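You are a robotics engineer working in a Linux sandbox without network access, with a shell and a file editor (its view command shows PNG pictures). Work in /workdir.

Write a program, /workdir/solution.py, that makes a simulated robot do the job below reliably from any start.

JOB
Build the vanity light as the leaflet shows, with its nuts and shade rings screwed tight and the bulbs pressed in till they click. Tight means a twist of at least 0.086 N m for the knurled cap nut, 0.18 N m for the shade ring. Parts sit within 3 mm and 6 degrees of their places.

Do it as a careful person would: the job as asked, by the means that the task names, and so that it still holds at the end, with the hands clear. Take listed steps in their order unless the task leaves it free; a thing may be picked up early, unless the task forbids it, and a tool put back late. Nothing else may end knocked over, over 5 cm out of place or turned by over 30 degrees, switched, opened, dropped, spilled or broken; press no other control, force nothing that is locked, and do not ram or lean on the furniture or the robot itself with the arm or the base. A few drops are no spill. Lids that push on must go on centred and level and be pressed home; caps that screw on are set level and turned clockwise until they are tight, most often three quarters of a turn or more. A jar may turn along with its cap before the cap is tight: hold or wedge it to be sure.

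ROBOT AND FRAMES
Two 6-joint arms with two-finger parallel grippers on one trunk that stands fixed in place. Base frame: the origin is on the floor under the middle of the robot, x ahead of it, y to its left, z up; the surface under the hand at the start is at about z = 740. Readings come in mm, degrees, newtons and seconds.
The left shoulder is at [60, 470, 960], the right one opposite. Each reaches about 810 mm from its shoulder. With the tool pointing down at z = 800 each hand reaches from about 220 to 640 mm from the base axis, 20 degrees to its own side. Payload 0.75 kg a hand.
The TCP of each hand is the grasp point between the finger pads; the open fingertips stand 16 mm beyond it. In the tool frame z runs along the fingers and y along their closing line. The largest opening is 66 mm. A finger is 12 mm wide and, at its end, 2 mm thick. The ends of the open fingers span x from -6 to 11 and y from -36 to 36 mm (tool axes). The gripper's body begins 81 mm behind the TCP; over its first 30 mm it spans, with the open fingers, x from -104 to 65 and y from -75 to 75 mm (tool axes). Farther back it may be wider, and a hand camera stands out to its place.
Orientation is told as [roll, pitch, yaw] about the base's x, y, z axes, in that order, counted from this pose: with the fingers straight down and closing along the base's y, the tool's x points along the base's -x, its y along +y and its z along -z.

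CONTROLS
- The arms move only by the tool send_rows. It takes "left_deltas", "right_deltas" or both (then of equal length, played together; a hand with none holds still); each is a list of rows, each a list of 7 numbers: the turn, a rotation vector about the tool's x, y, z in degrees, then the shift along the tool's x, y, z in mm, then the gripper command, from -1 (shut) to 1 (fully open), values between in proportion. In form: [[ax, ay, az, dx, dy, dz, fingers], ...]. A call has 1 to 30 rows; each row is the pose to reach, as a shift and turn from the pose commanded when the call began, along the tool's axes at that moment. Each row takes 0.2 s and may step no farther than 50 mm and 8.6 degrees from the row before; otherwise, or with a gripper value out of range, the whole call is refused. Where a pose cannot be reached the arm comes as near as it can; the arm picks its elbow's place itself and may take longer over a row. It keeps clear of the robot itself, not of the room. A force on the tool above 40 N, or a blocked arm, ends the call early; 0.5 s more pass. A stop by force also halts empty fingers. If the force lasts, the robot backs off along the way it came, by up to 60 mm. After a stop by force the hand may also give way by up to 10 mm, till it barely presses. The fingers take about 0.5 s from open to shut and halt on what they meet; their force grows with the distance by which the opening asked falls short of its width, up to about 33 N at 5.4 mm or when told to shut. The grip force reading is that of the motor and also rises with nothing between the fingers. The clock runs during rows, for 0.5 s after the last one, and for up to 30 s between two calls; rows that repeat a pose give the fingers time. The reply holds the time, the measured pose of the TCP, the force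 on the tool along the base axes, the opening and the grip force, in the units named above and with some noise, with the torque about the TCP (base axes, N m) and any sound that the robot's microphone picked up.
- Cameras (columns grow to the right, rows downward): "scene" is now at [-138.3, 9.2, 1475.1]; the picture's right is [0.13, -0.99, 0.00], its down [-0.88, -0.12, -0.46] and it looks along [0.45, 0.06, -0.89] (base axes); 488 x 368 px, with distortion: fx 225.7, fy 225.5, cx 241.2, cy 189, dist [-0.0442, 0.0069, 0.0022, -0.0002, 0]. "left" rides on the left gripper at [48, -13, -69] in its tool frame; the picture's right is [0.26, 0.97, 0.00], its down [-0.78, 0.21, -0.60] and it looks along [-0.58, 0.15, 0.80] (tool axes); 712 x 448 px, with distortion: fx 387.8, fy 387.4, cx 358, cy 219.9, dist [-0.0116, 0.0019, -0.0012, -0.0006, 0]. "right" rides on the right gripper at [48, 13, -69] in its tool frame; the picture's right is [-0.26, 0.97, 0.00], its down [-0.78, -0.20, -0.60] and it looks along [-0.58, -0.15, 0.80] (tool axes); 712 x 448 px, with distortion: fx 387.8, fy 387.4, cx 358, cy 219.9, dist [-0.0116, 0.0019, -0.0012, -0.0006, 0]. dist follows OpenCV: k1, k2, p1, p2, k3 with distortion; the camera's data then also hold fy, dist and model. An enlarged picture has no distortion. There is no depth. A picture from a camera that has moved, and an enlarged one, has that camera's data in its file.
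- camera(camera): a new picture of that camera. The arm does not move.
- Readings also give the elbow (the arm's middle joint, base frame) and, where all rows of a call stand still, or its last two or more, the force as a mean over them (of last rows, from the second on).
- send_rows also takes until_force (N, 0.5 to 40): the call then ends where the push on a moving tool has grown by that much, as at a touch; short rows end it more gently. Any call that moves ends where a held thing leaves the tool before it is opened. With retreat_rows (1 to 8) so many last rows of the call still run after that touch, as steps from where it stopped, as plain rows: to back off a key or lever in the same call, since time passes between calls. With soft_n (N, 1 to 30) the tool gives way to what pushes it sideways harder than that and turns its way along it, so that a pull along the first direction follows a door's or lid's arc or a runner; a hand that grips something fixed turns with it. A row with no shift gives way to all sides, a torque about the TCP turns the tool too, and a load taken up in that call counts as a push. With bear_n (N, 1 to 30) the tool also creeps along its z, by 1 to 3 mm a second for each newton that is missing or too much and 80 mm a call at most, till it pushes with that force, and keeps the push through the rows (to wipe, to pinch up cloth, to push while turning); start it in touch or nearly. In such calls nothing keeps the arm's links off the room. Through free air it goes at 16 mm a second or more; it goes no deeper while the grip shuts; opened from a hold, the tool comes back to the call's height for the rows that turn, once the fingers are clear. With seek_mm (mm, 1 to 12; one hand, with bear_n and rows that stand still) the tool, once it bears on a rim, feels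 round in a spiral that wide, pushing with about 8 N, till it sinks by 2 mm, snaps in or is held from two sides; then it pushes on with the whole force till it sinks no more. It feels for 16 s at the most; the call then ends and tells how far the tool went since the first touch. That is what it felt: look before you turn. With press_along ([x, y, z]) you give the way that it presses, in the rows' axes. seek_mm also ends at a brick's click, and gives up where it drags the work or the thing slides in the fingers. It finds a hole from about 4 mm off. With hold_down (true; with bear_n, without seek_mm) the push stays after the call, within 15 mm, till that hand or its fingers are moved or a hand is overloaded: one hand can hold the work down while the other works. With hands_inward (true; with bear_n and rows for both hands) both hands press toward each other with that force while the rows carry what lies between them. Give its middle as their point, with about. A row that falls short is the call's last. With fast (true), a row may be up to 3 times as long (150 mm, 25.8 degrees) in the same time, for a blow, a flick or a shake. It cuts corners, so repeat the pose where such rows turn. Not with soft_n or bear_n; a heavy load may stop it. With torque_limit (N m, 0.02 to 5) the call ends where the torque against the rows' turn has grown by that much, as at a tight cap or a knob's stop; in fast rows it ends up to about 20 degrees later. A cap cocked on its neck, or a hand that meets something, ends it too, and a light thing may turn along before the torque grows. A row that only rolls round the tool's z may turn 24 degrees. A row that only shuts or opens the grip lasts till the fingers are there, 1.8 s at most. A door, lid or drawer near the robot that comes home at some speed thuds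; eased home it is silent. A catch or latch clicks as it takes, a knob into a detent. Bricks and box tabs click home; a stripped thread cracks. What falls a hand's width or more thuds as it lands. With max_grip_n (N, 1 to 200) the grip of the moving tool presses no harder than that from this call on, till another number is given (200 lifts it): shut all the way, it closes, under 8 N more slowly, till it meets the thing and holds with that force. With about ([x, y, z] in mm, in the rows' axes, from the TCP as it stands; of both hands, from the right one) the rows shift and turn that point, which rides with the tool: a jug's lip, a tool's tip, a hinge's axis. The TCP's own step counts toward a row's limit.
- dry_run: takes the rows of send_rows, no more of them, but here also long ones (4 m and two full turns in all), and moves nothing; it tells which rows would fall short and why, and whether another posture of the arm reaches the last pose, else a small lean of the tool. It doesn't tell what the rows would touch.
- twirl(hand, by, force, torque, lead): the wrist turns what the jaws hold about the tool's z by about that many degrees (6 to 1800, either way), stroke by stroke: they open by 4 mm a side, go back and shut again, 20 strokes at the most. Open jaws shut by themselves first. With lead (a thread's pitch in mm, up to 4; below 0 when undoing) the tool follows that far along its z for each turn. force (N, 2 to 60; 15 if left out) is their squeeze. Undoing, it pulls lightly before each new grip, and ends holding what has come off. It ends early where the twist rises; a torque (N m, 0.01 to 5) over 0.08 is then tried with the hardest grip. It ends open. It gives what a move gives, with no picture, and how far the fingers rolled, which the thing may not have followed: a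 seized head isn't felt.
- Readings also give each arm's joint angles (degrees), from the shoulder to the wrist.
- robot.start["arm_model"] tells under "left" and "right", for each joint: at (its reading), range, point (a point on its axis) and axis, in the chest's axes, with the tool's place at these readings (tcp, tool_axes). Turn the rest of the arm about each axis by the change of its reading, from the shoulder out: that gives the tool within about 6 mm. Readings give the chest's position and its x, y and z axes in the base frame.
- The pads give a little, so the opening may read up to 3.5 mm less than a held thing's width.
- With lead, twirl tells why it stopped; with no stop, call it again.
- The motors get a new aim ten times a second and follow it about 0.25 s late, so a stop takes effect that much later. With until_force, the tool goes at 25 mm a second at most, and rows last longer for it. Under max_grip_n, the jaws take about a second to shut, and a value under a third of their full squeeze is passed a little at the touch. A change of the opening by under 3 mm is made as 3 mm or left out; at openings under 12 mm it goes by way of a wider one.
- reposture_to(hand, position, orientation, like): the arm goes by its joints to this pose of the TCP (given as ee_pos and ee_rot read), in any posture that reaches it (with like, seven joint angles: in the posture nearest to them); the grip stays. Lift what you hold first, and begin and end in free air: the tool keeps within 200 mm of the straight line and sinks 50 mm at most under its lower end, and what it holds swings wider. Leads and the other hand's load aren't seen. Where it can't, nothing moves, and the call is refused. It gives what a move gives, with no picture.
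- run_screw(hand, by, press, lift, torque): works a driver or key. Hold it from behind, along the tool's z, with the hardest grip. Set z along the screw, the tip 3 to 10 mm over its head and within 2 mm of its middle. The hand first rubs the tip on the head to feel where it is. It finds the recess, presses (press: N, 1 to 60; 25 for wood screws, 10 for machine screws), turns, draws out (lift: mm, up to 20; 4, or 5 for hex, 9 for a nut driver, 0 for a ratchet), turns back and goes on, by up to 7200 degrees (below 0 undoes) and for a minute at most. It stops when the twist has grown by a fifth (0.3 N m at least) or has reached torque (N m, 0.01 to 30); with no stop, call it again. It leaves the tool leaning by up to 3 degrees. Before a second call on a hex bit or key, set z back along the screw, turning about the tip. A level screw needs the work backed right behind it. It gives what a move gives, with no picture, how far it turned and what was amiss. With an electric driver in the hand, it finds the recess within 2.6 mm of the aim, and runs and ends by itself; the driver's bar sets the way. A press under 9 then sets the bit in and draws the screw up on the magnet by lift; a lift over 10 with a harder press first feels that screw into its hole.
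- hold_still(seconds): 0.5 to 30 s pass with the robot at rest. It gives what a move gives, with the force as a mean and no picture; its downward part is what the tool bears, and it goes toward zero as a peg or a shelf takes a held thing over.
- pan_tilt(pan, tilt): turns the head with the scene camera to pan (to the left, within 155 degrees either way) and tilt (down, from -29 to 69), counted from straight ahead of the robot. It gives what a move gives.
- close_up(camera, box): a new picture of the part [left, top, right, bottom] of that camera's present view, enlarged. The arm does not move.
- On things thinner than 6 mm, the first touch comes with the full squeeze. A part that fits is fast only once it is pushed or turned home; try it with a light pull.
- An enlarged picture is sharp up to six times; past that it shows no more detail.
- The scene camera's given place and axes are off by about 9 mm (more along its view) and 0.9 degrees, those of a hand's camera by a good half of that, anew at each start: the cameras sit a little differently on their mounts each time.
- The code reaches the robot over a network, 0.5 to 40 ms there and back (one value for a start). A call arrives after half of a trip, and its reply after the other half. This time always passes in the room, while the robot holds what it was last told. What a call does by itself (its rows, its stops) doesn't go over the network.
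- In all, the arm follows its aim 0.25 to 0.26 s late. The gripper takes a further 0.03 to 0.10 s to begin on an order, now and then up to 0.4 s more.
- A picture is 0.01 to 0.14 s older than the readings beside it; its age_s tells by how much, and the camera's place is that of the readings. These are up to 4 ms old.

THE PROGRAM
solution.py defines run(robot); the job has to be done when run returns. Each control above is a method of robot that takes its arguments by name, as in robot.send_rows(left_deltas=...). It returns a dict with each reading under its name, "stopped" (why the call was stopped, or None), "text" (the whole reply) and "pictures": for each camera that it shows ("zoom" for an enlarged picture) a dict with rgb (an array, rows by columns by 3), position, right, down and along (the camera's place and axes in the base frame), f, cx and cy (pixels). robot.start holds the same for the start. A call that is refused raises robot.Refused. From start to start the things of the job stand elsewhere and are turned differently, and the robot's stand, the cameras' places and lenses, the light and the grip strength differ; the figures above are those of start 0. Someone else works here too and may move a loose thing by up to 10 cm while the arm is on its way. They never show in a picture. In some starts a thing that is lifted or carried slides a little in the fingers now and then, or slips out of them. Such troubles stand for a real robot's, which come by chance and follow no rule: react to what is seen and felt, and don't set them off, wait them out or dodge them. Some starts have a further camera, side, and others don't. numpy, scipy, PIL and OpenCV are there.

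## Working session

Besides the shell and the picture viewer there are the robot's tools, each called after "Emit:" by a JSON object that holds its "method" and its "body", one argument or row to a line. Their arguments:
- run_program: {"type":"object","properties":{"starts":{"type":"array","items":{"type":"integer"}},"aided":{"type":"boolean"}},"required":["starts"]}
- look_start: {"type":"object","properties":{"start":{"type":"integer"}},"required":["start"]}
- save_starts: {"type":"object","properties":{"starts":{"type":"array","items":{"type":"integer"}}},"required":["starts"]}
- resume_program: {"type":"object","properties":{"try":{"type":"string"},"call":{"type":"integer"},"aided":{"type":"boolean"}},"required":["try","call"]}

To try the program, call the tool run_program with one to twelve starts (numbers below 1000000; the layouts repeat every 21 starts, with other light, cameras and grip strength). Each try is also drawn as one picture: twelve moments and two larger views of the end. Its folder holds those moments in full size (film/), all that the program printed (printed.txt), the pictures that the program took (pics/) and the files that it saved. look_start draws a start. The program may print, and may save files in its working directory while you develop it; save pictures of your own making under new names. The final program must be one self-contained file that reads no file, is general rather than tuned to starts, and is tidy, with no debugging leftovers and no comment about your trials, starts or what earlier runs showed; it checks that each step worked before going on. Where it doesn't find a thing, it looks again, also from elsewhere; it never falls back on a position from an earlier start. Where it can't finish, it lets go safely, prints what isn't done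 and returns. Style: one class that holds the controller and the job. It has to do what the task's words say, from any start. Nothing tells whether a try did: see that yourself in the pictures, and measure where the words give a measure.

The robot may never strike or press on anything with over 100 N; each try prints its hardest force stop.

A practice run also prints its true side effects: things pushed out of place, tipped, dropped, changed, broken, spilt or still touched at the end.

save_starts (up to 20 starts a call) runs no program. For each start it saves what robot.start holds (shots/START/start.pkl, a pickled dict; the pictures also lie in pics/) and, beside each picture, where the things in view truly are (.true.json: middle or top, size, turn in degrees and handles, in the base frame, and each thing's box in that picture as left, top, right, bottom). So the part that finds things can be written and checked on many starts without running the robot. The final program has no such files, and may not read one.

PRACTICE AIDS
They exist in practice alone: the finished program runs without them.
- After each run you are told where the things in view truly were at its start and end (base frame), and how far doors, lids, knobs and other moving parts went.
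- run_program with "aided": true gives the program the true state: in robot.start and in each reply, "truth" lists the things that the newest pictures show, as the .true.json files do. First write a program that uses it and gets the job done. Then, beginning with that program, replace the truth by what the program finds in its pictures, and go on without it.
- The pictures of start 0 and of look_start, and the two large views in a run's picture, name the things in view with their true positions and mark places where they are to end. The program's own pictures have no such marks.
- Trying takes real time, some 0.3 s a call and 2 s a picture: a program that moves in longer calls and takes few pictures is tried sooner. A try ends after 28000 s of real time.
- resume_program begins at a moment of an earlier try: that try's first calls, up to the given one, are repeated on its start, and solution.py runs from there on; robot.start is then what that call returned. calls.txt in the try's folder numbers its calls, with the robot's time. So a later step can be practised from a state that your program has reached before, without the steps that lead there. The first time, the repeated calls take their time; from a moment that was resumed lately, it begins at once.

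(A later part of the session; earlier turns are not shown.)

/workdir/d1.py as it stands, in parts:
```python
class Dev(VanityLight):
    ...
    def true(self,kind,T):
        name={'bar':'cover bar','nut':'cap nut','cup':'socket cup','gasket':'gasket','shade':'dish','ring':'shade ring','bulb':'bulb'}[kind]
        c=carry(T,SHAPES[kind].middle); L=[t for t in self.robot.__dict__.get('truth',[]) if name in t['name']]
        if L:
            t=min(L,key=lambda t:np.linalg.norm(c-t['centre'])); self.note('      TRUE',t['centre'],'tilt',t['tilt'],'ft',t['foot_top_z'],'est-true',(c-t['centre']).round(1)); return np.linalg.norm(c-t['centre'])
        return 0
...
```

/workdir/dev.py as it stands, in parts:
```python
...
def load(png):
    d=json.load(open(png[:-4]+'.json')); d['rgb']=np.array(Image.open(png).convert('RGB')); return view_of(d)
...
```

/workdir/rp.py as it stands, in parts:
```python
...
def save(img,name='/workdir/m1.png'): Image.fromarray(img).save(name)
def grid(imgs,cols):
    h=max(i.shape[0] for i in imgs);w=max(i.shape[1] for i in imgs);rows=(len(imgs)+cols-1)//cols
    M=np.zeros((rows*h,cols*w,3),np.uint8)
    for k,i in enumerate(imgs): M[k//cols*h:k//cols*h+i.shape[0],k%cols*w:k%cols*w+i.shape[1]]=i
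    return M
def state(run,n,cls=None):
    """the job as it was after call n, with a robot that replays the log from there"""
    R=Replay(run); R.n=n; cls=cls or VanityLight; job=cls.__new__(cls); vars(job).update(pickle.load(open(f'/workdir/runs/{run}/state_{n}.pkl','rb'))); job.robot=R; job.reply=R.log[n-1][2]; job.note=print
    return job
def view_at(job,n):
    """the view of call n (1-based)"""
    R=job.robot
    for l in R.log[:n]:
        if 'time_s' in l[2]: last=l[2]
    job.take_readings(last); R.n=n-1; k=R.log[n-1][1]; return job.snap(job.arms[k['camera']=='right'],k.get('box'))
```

```bash
cd /workdir && cat rp.py lg.py tr.py; sed -n 1,60p dev.py; ls runs/016_start6/pics | tail -12
```

```text
"""dev: replay of logged runs with lib.py"""
import pickle,json,glob,os,sys,time
from lib import *
from PIL import Image
np.set_printoptions(precision=2,suppress=True,linewidth=200)
D6=np.array([1,1,1,57.3,57.3,57.3])
def fill(r): return {**r,'pictures':{c:{**p,'rgb':np.array(Image.open(p['file']).convert('RGB'))} for c,p in r['pictures'].items()}}
class Replay:
    class Refused(Exception): pass
    def __init__(self,run):
        self.run=run; s,self.log=pickle.load(open(f'/workdir/runs/{run}/log.pkl','rb')); self.n=0
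        files=sorted(glob.glob(f'/workdir/runs/{run}/pics/*.png'),key=lambda f:int(os.path.basename(f).split('_')[0]))
        for c,p in s['pictures'].items(): p['file']=[f for f in files if f.endswith(f'_{c}.png')][0]
        files=[f for f in files if f not in [p['file'] for p in s['pictures'].values()]]
        self.start=fill(s)
        for l in self.log:
            for c,p in l[2]['pictures'].items():
                while not files[0].endswith(f'_{c}.png'): files.pop(0)
                p['file']=files.pop(0)
    def __getattr__(self,name):
        def call(**k):
            n,kk,r,st=self.log[self.n]; self.n+=1
            assert n==name,(self.n,n,name)
            return fill(r)
        return call
def views(run):
    """job and all views of a run, by call number"""
    R=Replay(run); job=VanityLight(R); V={}
    for i,(n,k,r,st) in enumerate(R.log):
        if 'time_s' in r: job.take_readings(r)
        if n in('camera','close_up') and k['camera'] in('left','right'):
            R.n=i; arm=job.arms[k['camera']=='right']; V[i+1]=job.snap(arm,k.get('box')); V[i+1].zoom=n=='close_up'; V[i+1].n=i+1
    T={}
    for r in [R.start]+[l[2] for l in R.log]:
        for t in r.get('truth',[]): T[(t['name'],tuple(np.round(np.array(t['centre'])/4)))]=t
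    return job,V,list(T.values())
def fixture_of(truth):
    g=np.mean([t['centre'] for t in truth if 'gasket' in t['name']],0); return pose([g[0]-130,g[1]-125,749])
def draw(view,solids,screens=(),scale=1,col=(0,255,0),img=None,spacing=4):
    if img is None: img=cv2.resize(view.rgb,None,fx=scale,fy=scale,interpolation=cv2.INTER_CUBIC)
    if solids:
        e=edges_of(view,solids,list(screens)+getattr(view,'screens',[]),spacing)
        for u in e.uv:
            p=np.round((u+0.5)*scale-0.5).astype(int); cv2.circle(img,tuple(map(int,p)),1 if scale>1.5 else 0,col,-1)
    return img
def crop(view,img,X,size,scale=1):
    u=((project(view,np.array(X,float))+.5)*scale).astype(int); p=np.pad(img,((size,size),(size,size),(0,0))); u=np.clip(u,0,np.array(img.shape[1::-1]))
    return p[u[1]+size//2:u[1]+size//2+size,u[0]+size//2:u[0]+size//2+size]
def save(img,name='/workdir/m1.png'): Image.fromarray(img).save(name)
def grid(imgs,cols):
    h=max(i.shape[0] for i in imgs);w=max(i.shape[1] for i in imgs);rows=(len(imgs)+cols-1)//cols
    M=np.zeros((rows*h,cols*w,3),np.uint8)
    for k,i in enumerate(imgs): M[k//cols*h:k//cols*h+i.shape[0],k%cols*w:k%cols*w+i.shape[1]]=i
    return M
def state(run,n,cls=None):
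    """the job as it was after call n, with a robot that replays the log from there"""
    R=Replay(run); R.n=n; cls=cls or VanityLight; job=cls.__new__(cls); vars(job).update(pickle.load(open(f'/workdir/runs/{run}/state_{n}.pkl','rb'))); job.robot=R; job.reply=R.log[n-1][2]; job.note=print
    return job
def view_at(job,n):
    """the view of call n (1-based)"""
    R=job.robot
    for l in R.log[:n]:
        if 'time_s' in l[2]: last=l[2]
    job.take_readings(last); R.n=n-1; k=R.log[n-1][1]; return job.snap(job.arms[k['camera']=='right'],k.get('box'))
"""lg.py run from to [arm]: log listing"""
import pickle,sys,numpy as np
np.set_printoptions(precision=2,suppress=True,linewidth=220)
s,log=pickle.load(open(f'runs/{sys.argv[1]}/log.pkl','rb')); a=sys.argv[4] if len(sys.argv)>4 else 'left'
base=int(open(f'runs/{sys.argv[1]}/notes.txt').readline().split()[0][1:]) if 'RESUME=' in open(f'runs/{sys.argv[1]}/solution.py').read() else 0
for i,(n,k,r,st) in enumerate(log,1+base):
    if int(sys.argv[2])<=i<=int(sys.argv[3]) and 'time_s' in r:
        rows=k.get(a+'_deltas'); q=np.delete(r[a+'_joint angles'],2)
        print(i,r['time_s'],len(rows) if rows else n,np.array(rows[-1]).round(1) if rows else '',r[a+'_ee_pos'],r[a+'_ee_rot'],'q',q,'g',r[a+'_finger_gap'],r[a+'_grasp_force'],'F',r[a+'_force'],r[a+'_ft_torque'],(r['stopped'] or '')[:12])
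"""tr.py run from to name x y: truth track of the thing nearest (x,y), with the tool's roll"""
import pickle,sys,numpy as np
s,log=pickle.load(open(f'runs/{sys.argv[1]}/log.pkl','rb')); p=np.array(list(map(float,sys.argv[5:7]))); out=[]
base=int(open(f'runs/{sys.argv[1]}/notes.txt').readline().split()[0][1:]) if 'RESUME=' in open(f'runs/{sys.argv[1]}/solution.py').read() else 0
for i,(n,k,r,st) in enumerate(log,1+base):
    L=[t for t in r.get('truth',[]) if sys.argv[4] in t['name']]
    if int(sys.argv[2])<=i<=int(sys.argv[3]) and L:
        t=min(L,key=lambda t:np.linalg.norm(p-t['centre'][:2])); out.append('%d: %s y%.0f t%d|%s'%(i,','.join('%.0f'%v for v in t['centre']),t['yaw'],t['tilt'],r.get('left_ee_rot',[0,0,''])[2]))
print('  '.join(out))
import sys,pickle,json,glob,os
sys.path.insert(0,'/workdir/src')
from vision import *
from PIL import Image
np.set_printoptions(precision=2,suppress=True,linewidth=200)
def load(png):
    d=json.load(open(png[:-4]+'.json')); d['rgb']=np.array(Image.open(png).convert('RGB')); return view_of(d)
def draw(view,solids,screens=(),scale=2,col=(0,255,0),img=None,spacing=4):
    if img is None: img=cv2.resize(view.rgb,None,fx=scale,fy=scale,interpolation=cv2.INTER_CUBIC)
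    e=edges_of(view,solids,list(screens)+getattr(view,'screens',[]),spacing)
    for u in e.uv:
        p=np.round((u+0.5)*scale-0.5).astype(int); cv2.circle(img,tuple(map(int,p)),1 if scale>1.5 else 0,col,-1)
    return img
def save(img,name='/workdir/m1.png'): Image.fromarray(img).save(name)
def grid(imgs,cols):
    h=max(i.shape[0] for i in imgs);w=max(i.shape[1] for i in imgs);rows=(len(imgs)+cols-1)//cols
    M=np.zeros((rows*h,cols*w,3),np.uint8)
    for k,i in enumerate(imgs): M[k//cols*h:k//cols*h+i.shape[0],k%cols*w:k%cols*w+i.shape[1]]=i
    return M
from kin import rpy,R0,qof,ik,fk,SH,rz,ry,rx
def pics(run):
    log,truth=pickle.load(open(f'/workdir/runs/{run}/log.pkl','rb')); out=[]; last=None
    for n,k,r,p,cmd in log:
        if 'time_s' in r: last=r
        for c,pic in p.items(): out.append(Record(cam=k.get('camera',c),zoom=c=='zoom',pic=pic,r=last,cmd=cmd))
    return out,truth
def toolpose(r,h): return pose(r[h+'_ee_pos'],rpy(r[h+'_ee_rot']))
NOM={}
for h,s in (('left',1),('right',-1)):
    al=unit([-0.5777,0.153*s,0.8018]); ri=unit(np.cross(UP,al))*-1; NOM[h]=pose([48,-13*s,-69],np.c_[ri,np.cross(al,ri),al])
def allpts(view,solids,eye,spacing):
    out=[]
    for shape,T in solids:
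        own=carry(inverse(T),eye); distance=max(np.linalg.norm(own-shape.middle)-0.5*min(shape.size,100),40)
        step=np.exp(np.round(np.log(spacing*distance/view.f[0])*3)/3)
        X,al,o=outline(shape,own,step); out.append((carry(T,X),al@T[:3,:3].T,o@T[:3,:3].T))
    return [np.concatenate(v) for v in zip(*out)]
def bundle(obs,x0,sig,reaches,spacing=5,x=None,verbose=True):
    """obs: list of (view, build(x)->(solids,screens,Tcam), idx)"""
    x=np.array(x0 if x is None else x,float); x0=np.array(x0,float); sig=np.array(sig,float)
    for reach in reaches:
        data=[]
        for view,build,idx in obs:
            S,scr,view.T=build(x); eye=view.T[:3,3].copy()
            X,al,o=allpts(view,S,eye,spacing); C=carry(inverse(view.T),X); uv=pixels(view,C)
            keep=(C[:,2]>20)&(uv>4).all(1)&(uv<view.size-5).all(1)
            for shape,T in list(S)+list(scr):
                b=inverse(T); keep[keep]=~hides(shape,carry(b,(X+0.4*o)[keep]),carry(b,eye))
            if keep.sum()<5: continue
            t=unit(project(view,X[keep]+0.1*al[keep])-uv[keep]); e=Record(X=X[keep],uv=uv[keep],tangent=t,normal=np.c_[-t[:,1],t[:,0]])
            off,worth=edge_peaks(view,e,reach+2); J=np.zeros((keep.sum(),len(idx)))
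            for k,i in enumerate(idx):
                for eps in (1e-4*sig[i],-1e-4*sig[i]):
                    y=x.copy(); y[i]+=eps; S2,_,Tc=build(y); X2=allpts(view,S2,eye,spacing)[0]
                    if len(X2)==len(X): J[:,k]=((pixels(view,carry(inverse(Tc),X2[keep]))-e.uv)*e.normal).sum(1)/eps; break
            data.append((J,np.array(idx),off,worth))
        step=np.zeros(len(x))
        for width in np.geomspace(reach*0.6,max(reach*0.25,0.7),5):
            H=np.diag(1/sig**2); g=-(x-x0)/sig**2; sc=[]
            for J,idx,off,worth in data:
142_left.json
142_left.png
149_left.json
149_left.png
152_left.json
152_left.png
162_left.json
162_left.png
167_left.json
167_left.png
186_left.json
186_left.png
```

```bash
cd /workdir && cat > g1.py <<'E'
from rp import *
ims=[]
for run,st,ns in (('016_start4',147,(149,159)),('016_start4',159,(161,)),('016_start6',143,(146,163)),('016_start1',278,(280,))):
    job=state(run,st)
    for n in ns:
        v=view_at(job,n); ims.append(v.rgb)
save(grid(ims,2))
E
rm -f m1.png; python3 g1.py
```

```text
(no output)
```

View /workdir/m1.png

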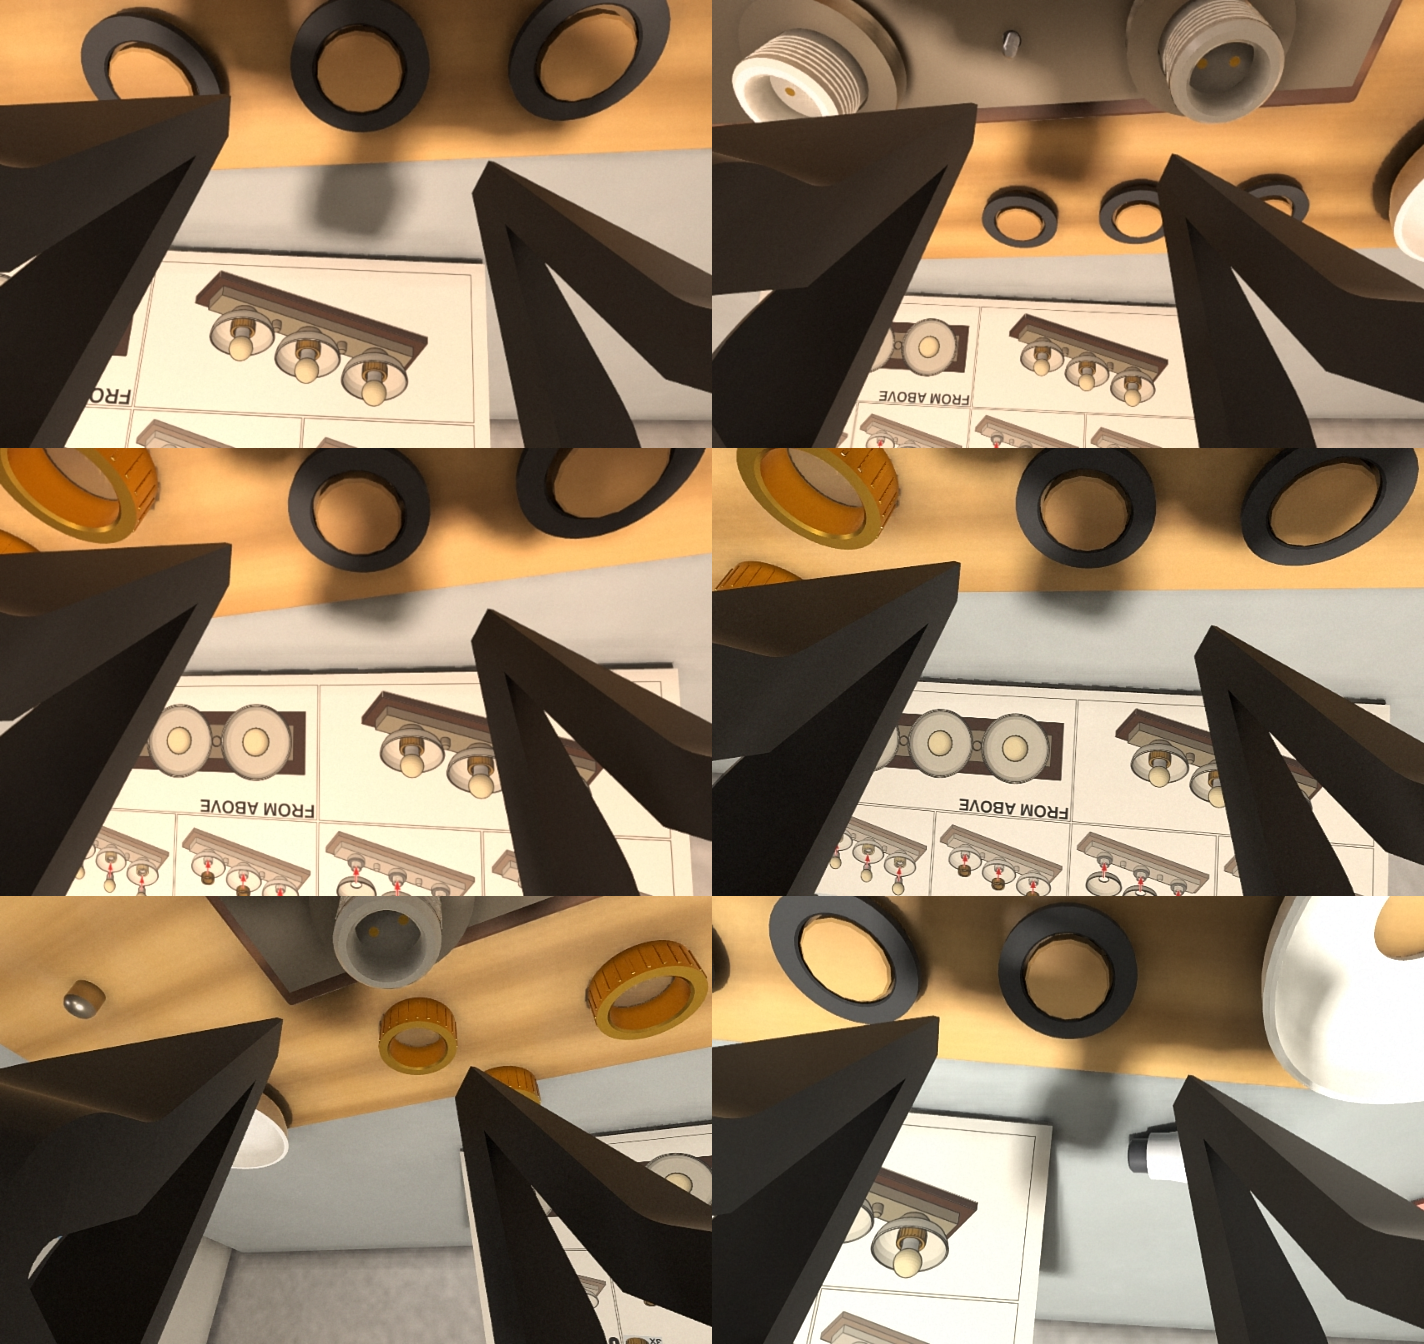

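```bash
cd /workdir && cat > g1.py <<'E'
from rp import *
ims=[]
def z(v,x,y,w,h,s): return cv2.resize(v.rgb[y:y+h,x:x+w],None,fx=s,fy=s,interpolation=cv2.INTER_CUBIC)
g=lambda im:(255*(im/255.)**0.55).astype(np.uint8)
job=state('016_start4',147); v=view_at(job,149); ims.append(g(z(v,280,0,170,140,4)));ims.append(g(z(v,505,0,170,140,4)))
v=view_at(job,159); ims.append(g(z(v,260,160,113,93,6)))
job=state('016_start1',296); v=view_at(job,298); save(v.rgb,'m2.png')
ims.append(g(z(v,370,0,340,280,2)))
save(grid(ims,2))
E
rm -f m1.png; python3 g1.py; ls runs/016_start6/film; python3 - <<'E'
import json,glob
for f in glob.glob('/workdir/shots/1/*.true.json')+glob.glob('/workdir/shots/1/pics/*scene*.true.json'):
    for t in json.load(open(f))[:20] if isinstance(json.load(open(f)),list) else []:
        if 'gasket' in t['name']: print(t); break
E
```

```text
00_0s.png
01_37s.png
02_48s.png
03_68s.png
04_80s.png
05_92s.png
06_105s.png
07_119s.png
08_133s.png
09_159s.png
10_177s.png
11_190s.png
```

View /workdir/m1.png

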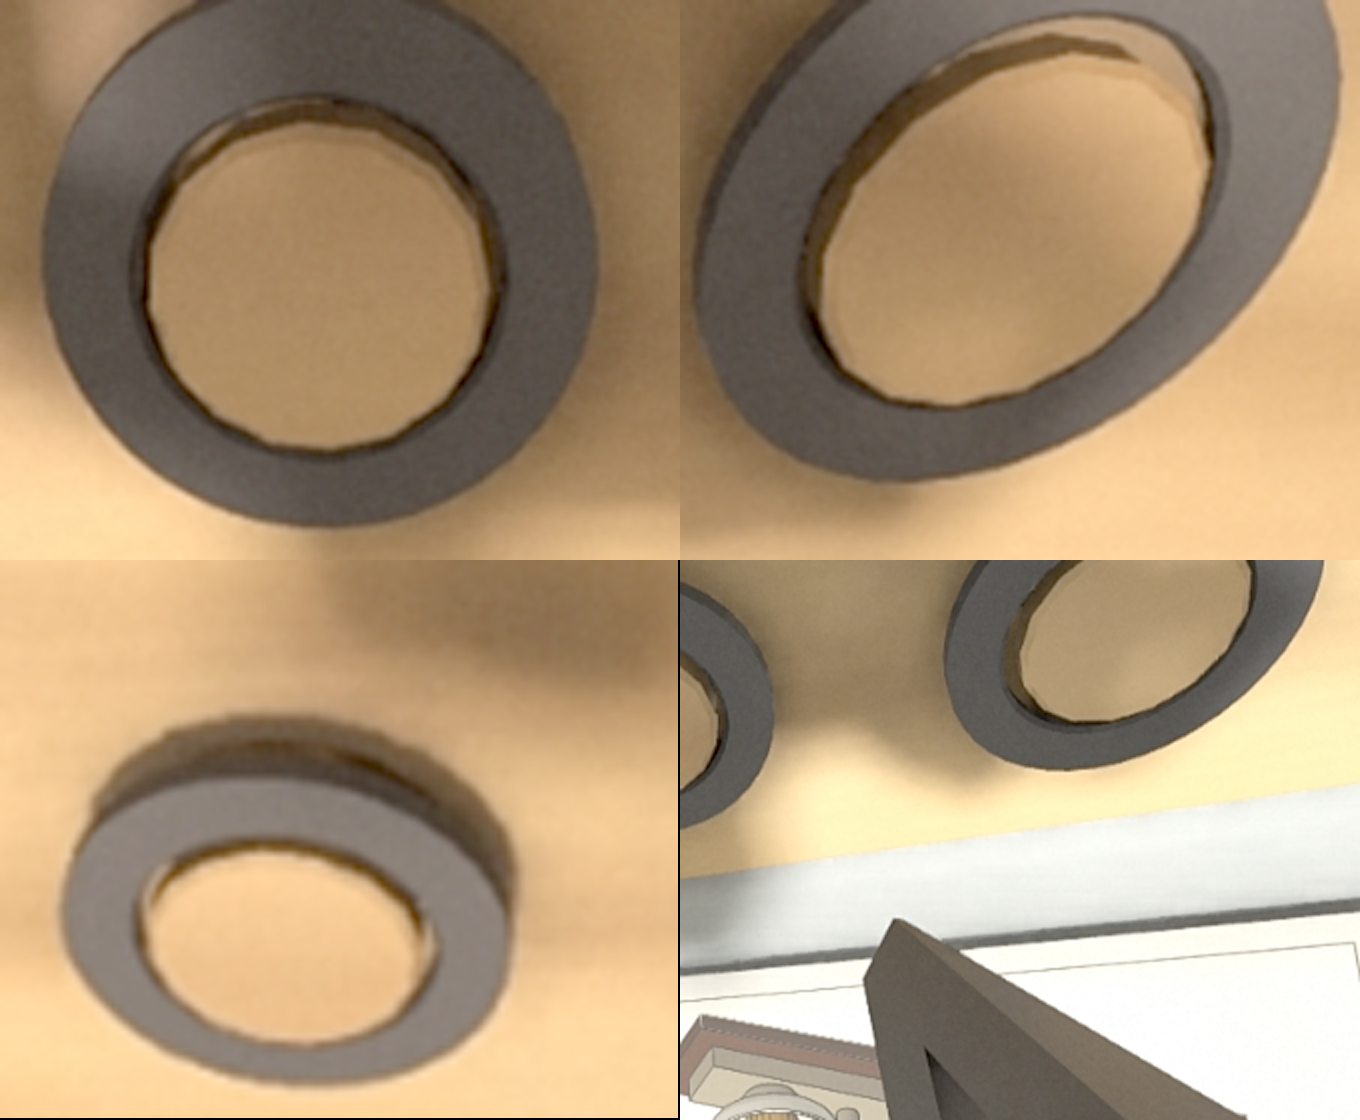

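```bash
cd /workdir && python3 tr.py 016_start4 149 159 gasket 573 275; python3 lg.py 016_start4 150 158 | cut -c1-200; python3 tr.py 016_start9 279 296 gasket 623 245;python3 lg.py 016_start9 280 295 | cut -c1-200; python3 tr.py 016_start6 132 143 gasket 623 405; python3 lg.py 016_start6 133 139 | cut -c1-200; grep -i -n "gasket" runs/01[035]*/notes.txt | grep -v "lamp cover" | cut -c1-170 | head -30
```

```text
149: 573,275,759 y90 t0|  150: 573,275,759 y90 t0|-19.0  151: 572,275,761 y96 t3|-18.9  152: 572,274,759 y96 t0|-18.9  153: 572,274,759 y96 t0|-18.9  154: 572,274,759 y96 t0|-19.0  155: 572,274,760 y97 t5|-18.9  156: 572,274,759 y98 t0|-18.9  157: 572,274,759 y98 t0|-18.8  158: 572,274,759 y98 t0|-19.4  159: 572,274,759 y98 t0|
150 188.1 4 [-0.3  1.3 -0.4  5.   2.6 78.2  0.9] [573.5, 276.8, 776.1] [-1.2, -8.7, -19.0] q [20.2 46.5 73.5  1.2 51.4  0.4] g 63.3 0.0 F [-7.9, 3.2, 2.2] [0.08, 0.22, 0.0] 
151 189.6 1 [0.  0.  0.  0.  0.  0.  0.3] [576.2, 276.2, 776.1] [-1.2, -9.5, -18.9] q [20.2 46.5 73.5  1.2 50.5  0.4] g 48.9 19.3 F [-3.8, 1.8, 0.8] [0.0, -0.24, 0.0] 
152 190.9 1 [0.  0.  0.  0.  0.  0.  0.9] [575.8, 276.1, 775.4] [-1.4, -9.5, -18.9] q [20.2 46.5 73.6  1.5 50.3  0.3] g 62.9 0.1 F [-2.5, 0.5, 0.2] [-0.03, -0.25, -0.04] 
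153 192.1 3 [ 0.  -0.1  0.  -1.4 -0.2 -5.4  0.9] [575.9, 276.9, 781.4] [-1.1, -9.0, -18.9] q [20.2 46.1 73.1  1.1 51.9  0.6] g 62.9 0.1 F [-7.5, 2.3, 1.7] [0.07, 0.2, 0.01] 
154 193.2 3 [ 0.1  0.5 -0.2  4.7  2.6  3.6  0.9] [573.7, 277.8, 777.3] [-1.1, -9.1, -19.0] q [20.1 46.1 74.   1.3 50.9  0.2] g 62.9 0.1 F [3.1, -1.2, 2.3] [0.12, 0.21, -0.03] 
155 194.2 1 [0.  0.  0.  0.  0.  0.  0.3] [574.1, 279.1, 777.1] [-1.2, -9.1, -18.9] q [20.  46.1 74.   1.3 50.9  0.2] g 45.6 3.1 F [-1.5, 0.0, 3.6] [-0.04, -0.1, 0.0] 
156 195.5 4 [  0.1  -2.5   0.1 -14.7  -1.4 -44.2   0.3] [574.1, 278.8, 799.3] [-1.2, -8.9, -18.9] q [20.  43.9 73.5  1.3 53.7  0.3] g 44.8 0.0 F [0.0, 0.9, -4.4] [-0.06, -0.18, -0.02] 
157 197.1 1 [0.  0.  0.  0.  0.  0.  0.4] [574.0, 278.3, 799.3] [-1.4, -9.0, -18.8] q [20.  43.9 73.5  1.5 53.5  0.3] g 47.7 0.0 F [-1.2, 0.4, -0.5] [-0.03, -0.16, -0.04] 
158 199.0 5 [ -0.    3.5   0.4 108.1 -73.7 -71.4   0.4] [442.9, 249.1, 876.2] [-1.2, -8.2, -19.4] q [ 30.2  19.  101.1  -0.4  51.7  10.9] g 47.7 0.0 F [1.5, -0.7, 3.9] [0.14, 0.19, -0.01] 
279: 623,245,759 y90 t0|  280: 623,245,759 y90 t0|-9.9  281: 623,245,759 y90 t0|-10.2  282: 623,245,759 y90 t0|-10.2  283: 623,245,759 y90 t0|-10.1  284: 623,245,759 y90 t0|-10.0  285: 623,245,759 y90 t0|-18.1  286: 623,245,759 y90 t0|-19.8  287: 623,245,759 y90 t0|  288: 623,245,759 y90 t0|-19.9  289: 624,244,759 y89 t0|-19.9  290: 624,244,759 y89 t0|-19.8  291: 624,244,759 y89 t0|-19.8  292: 624,244,761 y89 t5|-19.6  293: 623,244,759 y88 t0|-19.8  294: 623,244,759 y88 t0|-19.6  295: 623,244,759 y88 t0|-29.8  296: 623,244,759 y88 t0|
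280 389.1 4 [-0.1  1.4 -0.1 10.3  2.4 78.1  0.9] [622.6, 322.6, 774.1] [0.1, -19.1, -9.9] q [15.3 47.3 74.2 -2.8 39.6  7.2] g 62.6 0.1 F [-9.8, 1.4, 1.9] [0.07, 0.23, 0.01] 
281 390.4 3 [-0.2  0.8  0.2  5.3  1.2 -0.3  0.9] [619.6, 325.1, 774.0] [0.2, -19.1, -10.2] q [15.1 46.7 75.5 -2.9 39.   6.9] g 62.6 0.0 F [0.5, -0.7, 0.0] [-0.01, -0.12, -0.04] 
282 391.4 2 [ 0.1 -0.2 -0.  -2.9 -3.1 -0.1  0.9] [620.4, 324.5, 775.9] [0.2, -18.8, -10.2] q [15.2 46.8 74.8 -2.8 39.8  6.8] g 62.6 0.0 F [-10.7, 3.7, 1.8] [-0.09, -0.24, -0.05] 
283 392.3 1 [0.  0.  0.  0.  0.  0.  0.3] [620.8, 323.9, 776.3] [0.1, -18.9, -10.1] q [15.2 46.8 74.7 -2.8 39.7  7. ] g 47.4 14.3 F [-2.2, 1.2, 11.2] [0.06, 0.39, -0.06] 
284 393.8 4 [  0.2  -2.4  -0.2 -21.8  -0.5 -45.2   0.3] [620.9, 323.1, 793.1] [-0.1, -19.0, -10.0] q [15.3 45.  74.6 -2.5 41.6  6.8] g 42.8 0.0 F [-2.7, 0.8, -0.6] [-0.01, -0.2, -0.04] stopped in r
285 394.8 2 [  2.7  -0.3   7.9 -15.3 -64.2 -42.6   0.9] [611.5, 260.3, 838.7] [0.2, -19.3, -18.1] q [21.2 42.5 69.7 -1.6 48.5  3.9] g 62.9 0.1 F [-8.9, 1.4, -0.8] [-0.01, -0.24, -0.03] 
286 395.6 reposture_to  [602.9, 251.7, 832.4] [0.2, -18.2, -19.8] q [22.2 42.7 70.5 -1.3 48.7  3.1] g 62.9 0.0 F [1.1, 0.1, 2.7] [0.05, 0.01, -0.01] 
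288 396.9 3 [ 0.1 -2.2 -0.3 -9.5  2.  55.4  0.9] [621.5, 245.8, 776.8] [0.1, -19.0, -19.9] q [22.  51.4 65.4 -1.1 44.3  2.7] g 62.9 0.0 F [-10.4, 3.1, 3.4] [0.12, 0.21, -0.02] 
289 397.6 1 [0.  0.  0.  0.  0.  0.  0.3] [623.5, 245.5, 777.7] [-0.2, -19.6, -19.9] q [21.9 51.4 65.3 -0.8 43.8  2.4] g 44.9 0.1 F [-4.7, 1.6, 1.9] [0.12, 0.19, 0.01] 
290 399.1 1 [0.  0.  0.  0.  0.  0.  0.9] [622.7, 245.5, 777.5] [-0.3, -19.4, -19.8] q [21.9 51.4 65.2 -0.5 44.   2.3] g 62.9 0.0 F [-3.5, 0.4, 0.0] [0.07, 0.0, -0.04] 
291 400.0 2 [ 0.   0.6  0.1  2.  -2.7  0.2  0.9] [621.3, 244.6, 776.2] [-0.3, -19.0, -19.8] q [22.  51.5 65.2 -0.6 44.3  2.4] g 62.9 0.1 F [-11.4, 3.8, 1.7] [-0.11, -0.1, 0.0] 
292 400.9 1 [0.  0.  0.  0.  0.  0.  0.3] [622.3, 245.5, 777.0] [0.1, -19.1, -19.6] q [22.  51.5 65.1 -1.2 44.3  3.2] g 46.2 4.6 F [-7.4, 4.5, 4.5] [-0.24, -0.12, 0.03] 
293 402.2 4 [  0.1  -2.8  -0.1 -24.5  -0.4 -48.2   0.3] [622.4, 244.8, 801.4] [-0.1, -19.3, -19.8] q [22.  49.  65.  -0.9 46.8  2.7] g 44.9 0.0 F [0.9, 0.7, -4.7] [-0.08, -0.23, -0.04] 
294 403.5 1 [0.  0.  0.  0.  0.  0.  0.4] [621.8, 242.9, 803.2] [-0.3, -19.3, -19.6] q [22.2 48.9 64.8 -0.7 47.   2.9] g 47.9 0.0 F [-1.5, -0.4, -4.9] [-0.04, -0.27, 0.03] 
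295 405.4 5 [  3.4   3.5   9.6 114.  -43.  -92.8   0.4] [484.9, 246.6, 877.4] [-0.2, -18.6, -29.8] q [ 27.3  20.1 100.9   1.5  40.4  -3.5] g 47.9 0.1 F [1.4, -0.6, 2.0] [0.01, 0.17, -0.01] 
132: 623,405,759 y90 t0|  133: 623,405,759 y90 t0|-4.4  134: 624,404,760 y90 t2|-4.3  135: 624,404,759 y90 t0|-4.3  136: 624,404,759 y90 t0|-4.4  137: 624,404,759 y90 t0|-4.4  138: 622,404,762 y83 t8|-4.2  139: 622,400,762 y79 t15|-3.9  140: 622,400,762 y79 t15|-3.7  141: 622,400,762 y79 t15|  142: 622,400,762 y79 t15|-3.2  143: 622,400,762 y79 t15|-3.4
133 160.7 3 [ 0.3 -0.6  0.3  0.2  0.7 58.4  0.9] [625.3, 408.1, 778.0] [-3.3, -10.3, -4.4] q [ 5.1 49.2 68.   4.  52.6 -1.7] g 62.6 0.1 F [-11.4, 1.6, 2.0] [0.08, 0.23, -0.05] 
134 161.6 1 [0.  0.  0.  0.  0.  0.  0.3] [626.0, 406.0, 777.4] [-3.5, -10.5, -4.3] q [ 5.3 49.3 67.9  4.2 52.4 -1.7] g 49.7 29.0 F [-12.4, 2.2, 2.3] [0.08, 0.0, -0.02] 
135 162.5 1 [0.  0.  0.  0.  0.  0.  0.9] [627.1, 405.7, 777.5] [-3.5, -10.6, -4.3] q [ 5.3 49.5 67.6  4.2 52.5 -1.7] g 62.6 0.1 F [-13.6, 0.8, 1.1] [-0.03, -0.22, 0.03] 
136 163.7 3 [-0.2  0.9 -0.2  5.4  3.5 -0.2  0.9] [626.9, 407.6, 782.8] [-3.3, -10.5, -4.4] q [ 5.2 48.9 67.6  4.  53.1 -1.7] g 62.6 0.1 F [2.5, -1.3, 2.4] [0.0, 0.22, -0.04] 
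137 164.6 2 [ 0.1  0.  -0.1  0.7 -0.3  2.9  0.9] [625.6, 407.7, 779.1] [-3.3, -10.5, -4.4] q [ 5.2 49.  68.1  4.  52.5 -1.7] g 62.6 0.1 F [2.8, 0.1, 2.5] [0.0, 0.21, 0.0] 
138 165.9 1 [0.  0.  0.  0.  0.  0.  0.3] [626.2, 408.6, 778.9] [-3.5, -10.5, -4.2] q [ 5.  49.1 68.   4.3 52.4 -1.9] g 44.1 5.8 F [0.6, -0.4, 3.4] [-0.15, 0.11, 0.0] stopped in r
139 167.0 2 [  0.6 -11.3   0.2  -8.3 -74.4 -76.    0.9] [613.5, 341.5, 846.3] [-4.1, -20.3, -3.9] q [12.7 36.9 78.9  1.4 43.5  7.3] g 62.8 0.0 F [13.2, -2.4, -1.9] [-0.01, 0.15, 0.0] 
runs/010_start5/notes.txt:66:[137 120.5]    truth shade gasket [130. 205.  10.] in tool [ 3.79  1.11 74.42] 90.0 0
runs/010_start5/notes.txt:71:[147 129.5]    truth shade gasket [137. 203.  12.] in tool [ 1.76 -2.58 53.68] 91.0 23
runs/010_start5/notes.txt:72:[147 129.5] inhand gasket 0.12 153 [-0.85  0.89  1.05  0.75  0.3  -0.  ] [ 0.59  0.89 15.36]
runs/010_start5/notes.txt:77:[152 132.5] inhand gasket 0.15 133 [-0.76  0.9  -0.26  0.69  0.5   0.  ] [-0.17  1.78 15.11]
runs/010_start5/notes.txt:155:    self.bar(); self.nut(); self.cup(); self.gasket(); self.shade(); self.ring(); self.bulb()
runs/013_start47/notes.txt:5:[13 13.0]    truth shade gasket [130. 205.  10.] in tool [-0.55  1.62 75.21] 90.0 0
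runs/013_start47/notes.txt:6:[13 13.0] fit gasket 0.78 176 [-0.1   7.54  0.3  -0.02 -0.38 -0.  ] in tool [ 2.12  8.67 76.91]
runs/013_start47/notes.txt:12:[21 21.3]    truth shade gasket [128. 205.  38.] in tool [-0.12 -8.09 14.17] 100.0 3
runs/013_start47/notes.txt:13:[21 21.3] fit gasket 0.14 187 [ 0.9   1.23 -0.15  0.31 -3.61 -0.03] in tool [-0.06  0.84 11.01]
runs/013_start47/notes.txt:22:    self.upright(L,'gasket','gasket',573,255,-1.5,64); T=self.onto(L,0,SOCKET_TOP+3); self.down(L,T,[8,25]); self.look(L); self.leave(L,60,'
runs/015_start1/notes.txt:19:[28 8.0]   stock gasket [581. 269. 759.] 0.76 0.76 tilt 0 
runs/015_start1/notes.txt:20:[28 8.0]   stock gasket [582. 348. 758.] 0.75 0.75 tilt 1 
runs/015_start1/notes.txt:21:[28 8.0]   stock gasket [581. 189. 759.] 0.75 0.75 tilt 0 
runs/015_start9/notes.txt:19:[28 7.9]   stock gasket [626. 334. 759.] 0.76 0.76 tilt 1 
runs/015_start9/notes.txt:21:[28 7.9]   stock gasket [625. 255. 759.] 0.74 0.74 tilt 0 
runs/015_start9/notes.txt:22:[28 7.9]   stock gasket [622. 414. 759.] 0.72 0.73 tilt 0 
runs/015_start9/notes.txt:248:[231 348.0] PICK gasket left cost 0.3 grip 2 [621.87 414.1  756.98] lean 10 d 532 q456 [ 0. 53.  3.] to 140.0
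runs/015_start9/notes.txt:255:[236 354.7] HITCH the gasket slipped out of the fingers
runs/015_start9/notes.txt:257:[236 354.7] PICK gasket left cost 1.3 grip 4 [625.67 334.16 756.66] lean 19 d 514 q456 [ 3. 39. -7.] to 0.0
runs/015_start9/notes.txt:265:[243 361.6] HITCH the gasket slipped out of the fingers
runs/015_start9/notes.txt:267:[243 361.6] PICK gasket left cost 1.3 grip 4 [624.69 254.57 756.68] lean 20 d 536 q456 [ 1. 43. -3.] to 0.0
runs/015_start9/notes.txt:276:[251 369.0] HITCH the gasket slipped out of the fingers
runs/015_start9/notes.txt:301:<run_path>.Hitch: the gasket slipped out of the fingers
```

```bash
cd /workdir && python3 lg.py 013_start47 13 24 | cut -c1-210; python3 tr.py 013_start47 13 26 gasket 573 255; ls runs/013_start47/pics; python3 lg.py 015_start9 233 237 | cut -c1-210;python3 tr.py 015_start9 233 252 gasket 623 405; python3 lg.py 010_start5 138 147 | cut -c1-210
```

```text
14 14.3 3 [-0.6 -0.4 -0.3  2.4 11.7 56.3  0.9] [571.8, 254.5, 779.4] [-2.9, 0.2, -19.8] q [21.8 53.6 58.1  3.1 68.4  0.8] g 66.0 0.1 F [3.5, -2.0, 1.6] [0.02, 0.14, 0.05] 
15 15.0 1 [ 0.  -0.3  0.1 -4.  -0.4 -7.3  0.9] [572.7, 255.6, 779.5] [-2.9, 0.4, -19.7] q [21.6 53.9 57.6  3.1 68.9  0.8] g 66.0 0.0 F [-12.1, 4.1, 1.3] [-0.09, -0.14, 0.06] 
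16 15.8 1 [ 0.   0.1  0.6 -0.5 -5.4 -2.2  0.9] [573.6, 253.3, 783.9] [-2.9, 0.3, -20.3] q [21.8 53.9 56.7  3.1 69.7  0.4] g 66.0 0.0 F [-11.7, 5.1, 0.9] [-0.11, -0.2, 0.07] 
17 16.5 1 [-0.2  0.4  0.1  1.3  0.7 -0.   0.9] [574.1, 254.2, 783.9] [-2.6, 0.3, -20.5] q [21.8 53.9 56.6  2.8 69.8  0.3] g 66.0 0.1 F [-5.9, 2.6, 1.8] [-0.11, -0.15, 0.05] 
18 17.4 2 [ 0.4 -0.2 -1.5  2.9  4.4 16.8  0.9] [572.8, 255.0, 772.2] [-2.7, 0.1, -19.8] q [21.8 54.4 58.   2.9 67.7  0.8] g 66.0 0.0 F [3.7, -1.1, 2.4] [0.12, 0.12, -0.01] 
19 19.1 1 [ 0.  0.  0.  0.  0.  0. -1.] [571.9, 255.6, 770.9] [-2.9, 0.2, -19.5] q [21.7 54.4 58.3  3.1 67.4  0.9] g 49.5 27.8 F [-3.9, 0.7, 2.6] [0.1, -0.08, -0.02] 
20 21.3 4 [  0.2  -2.6   0.3  -7.6  -3.5 -55.7  -1. ] [572.0, 255.7, 804.2] [-3.1, 0.3, -19.2] q [21.6 51.5 57.3  3.3 71.5  1.3] g 24.5 26.9 F [6.1, -1.5, -3.5] [-0.03, 0.13, 0.01] 
13: 573,255,759 y90 t0|  14: 573,255,759 y90 t0|-19.8  15: 573,255,759 y90 t0|-19.7  16: 573,255,759 y90 t0|-20.3  17: 573,255,759 y90 t0|-20.5  18: 573,255,759 y90 t0|-19.8  19: 573,254,760 y91 t2|-19.5  20: 571,255,787 y100 t3|-19.2  21: 571,255,787 y100 t3|
000_left.json
000_left.png
000_right.json
000_right.png
000_scene.json
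000_scene.png
000_side.json
000_side.png
003_left.json
003_left.png
004_right.json
004_right.png
007_left.json
007_left.png
008_right.json
008_right.png
010_left.json
010_left.png
011_right.json
011_right.png
015_left.json
015_left.png
024_left.json
024_left.png
234 351.7 4 [  0.1   1.7   0.5   3.6 -15.9  81.7   0.9] [620.5, 405.4, 770.7] [0.6, -8.7, -8.5] q [ 6.7 50.  67.6 -0.4 53.7 -1.6] g 62.7 0.0 F [-10.2, 1.6, 2.2] [-0.01, 0.28, 0.01] 
235 352.6 1 [0.  0.  0.  0.  0.  0.  0.3] [622.0, 404.7, 770.4] [0.7, -8.9, -8.5] q [ 6.8 50.3 67.2 -0.6 53.7 -1.4] g 49.5 30.6 F [-9.9, 2.5, 2.8] [-0.05, 0.0, -0.02] 
236 354.7 4 [ -0.2  -2.4  -0.2 -14.3   1.2 -47.    0.3] [622.6, 403.7, 794.7] [0.8, -9.4, -8.6] q [ 6.9 47.7 67.2 -0.6 55.8 -1.4] g 43.0 0.0 F [5.2, -0.8, 0.5] [0.02, 0.26, 0.02] stopped in r
237 355.7 2 [  0.5 -10.7  -0.   -9.2 -56.8 -62.    0.9] [611.3, 348.4, 842.3] [0.4, -18.1, -8.6] q [13.1 38.  77.2 -2.5 46.9  5.9] g 63.1 0.1 F [11.5, -2.1, -2.0] [0.0, 0.15, 0.02] 
233: 623,405,759 y90 t0|  234: 623,405,759 y90 t0|-8.5  235: 624,405,760 y90 t3|-8.5  236: 624,405,759 y92 t0|-8.6  237: 624,405,759 y92 t0|-8.6  238: 624,405,759 y92 t0|-8.9  239: 624,405,759 y92 t0|  240: 624,405,759 y92 t0|-8.9  241: 624,405,759 y92 t0|-9.1  242: 624,405,759 y92 t0|-8.7  243: 624,405,759 y92 t0|-8.7  244: 624,405,759 y92 t0|-16.7  245: 624,405,759 y92 t0|-18.8  246: 624,405,759 y92 t0|  247: 624,405,759 y92 t0|-18.9  248: 624,405,759 y92 t0|-17.8  249: 624,405,759 y92 t0|-18.0  250: 624,405,759 y92 t0|-18.0  251: 624,405,759 y92 t0|-18.3
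139 121.4 2 [-0.1  0.3 -0.9  1.4  2.7 39.5  0.9] [573.3, 254.2, 797.8] [-3.4, -0.7, -22.7] q [21.6 51.7 58.1  3.6 69.6 -2.4] g 65.9 0.0 F [3.0, -0.6, 2.1] [0.02, 0.17, -0.01] 
140 122.1 1 [-0.1  0.5  0.5  1.6  0.5  0.6  0.9] [572.1, 256.3, 793.6] [-3.4, -0.1, -22.6] q [21.4 52.1 58.2  3.6 69.7 -2.4] g 65.9 0.0 F [-7.3, 2.2, 1.6] [-0.06, -0.16, 0.04] 
141 122.8 1 [  0.5  -3.3   0.3  -8.7  -3.8 -32.1   0.9] [571.5, 255.8, 797.4] [-3.6, 0.0, -22.9] q [21.4 51.8 58.   3.8 70.4 -2.8] g 65.9 0.2 F [-1.7, -0.7, -3.5] [0.01, -0.18, -0.01] 
142 123.5 1 [ 0.1  2.8 -0.2  8.9  1.6 30.4  0.9] [574.0, 254.6, 798.0] [-3.8, -0.7, -23.0] q [21.4 51.9 57.8  4.1 69.8 -3.1] g 65.9 0.0 F [-0.6, -0.4, 2.9] [0.08, 0.14, -0.03] 
143 124.3 1 [ 0.   0.8 -0.4  2.8 -0.   1.8  0.9] [569.9, 256.3, 793.1] [-3.9, 0.7, -22.9] q [21.3 52.4 57.8  4.1 70.6 -3. ] g 65.9 0.0 F [-12.6, 5.3, 1.0] [-0.04, -0.23, -0.06] 
144 125.2 2 [-0.7 -0.8  0.4 -3.2 -1.7 18.9  0.9] [572.7, 252.7, 776.8] [-3.3, -0.4, -22.8] q [21.8 53.9 58.1  3.6 67.7 -2.4] g 65.9 0.0 F [2.2, -0.9, 2.9] [-0.01, 0.12, 0.01] 
145 127.1 1 [ 0.  0.  0.  0.  0.  0. -1.] [572.2, 254.6, 774.1] [-3.1, -0.2, -22.7] q [21.7 54.  58.4  3.4 67.5 -2.4] g 49.5 8.0 F [-2.4, 2.1, 3.9] [0.06, -0.11, 0.02] 
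146 128.7 2 [  0.2  -3.9   0.2 -12.1   1.6 -62.8  -1. ] [575.6, 256.2, 810.7] [-3.4, -1.4, -22.7] q [21.3 50.4 58.1  3.7 70.2 -2.7] g 32.4 0.0 F [2.2, -1.3, 0.1] [0.14, 0.16, 0.01] stopped in r
147 129.5 reposture_to  [579.3, 256.3, 817.8] [-3.4, -2.3, -22.5] q [21.1 49.9 57.7  3.7 70.3 -2.6] g 23.0 0.0 F [-0.9, -0.2, -3.9] [-0.12, -0.11, 0.02] 
```

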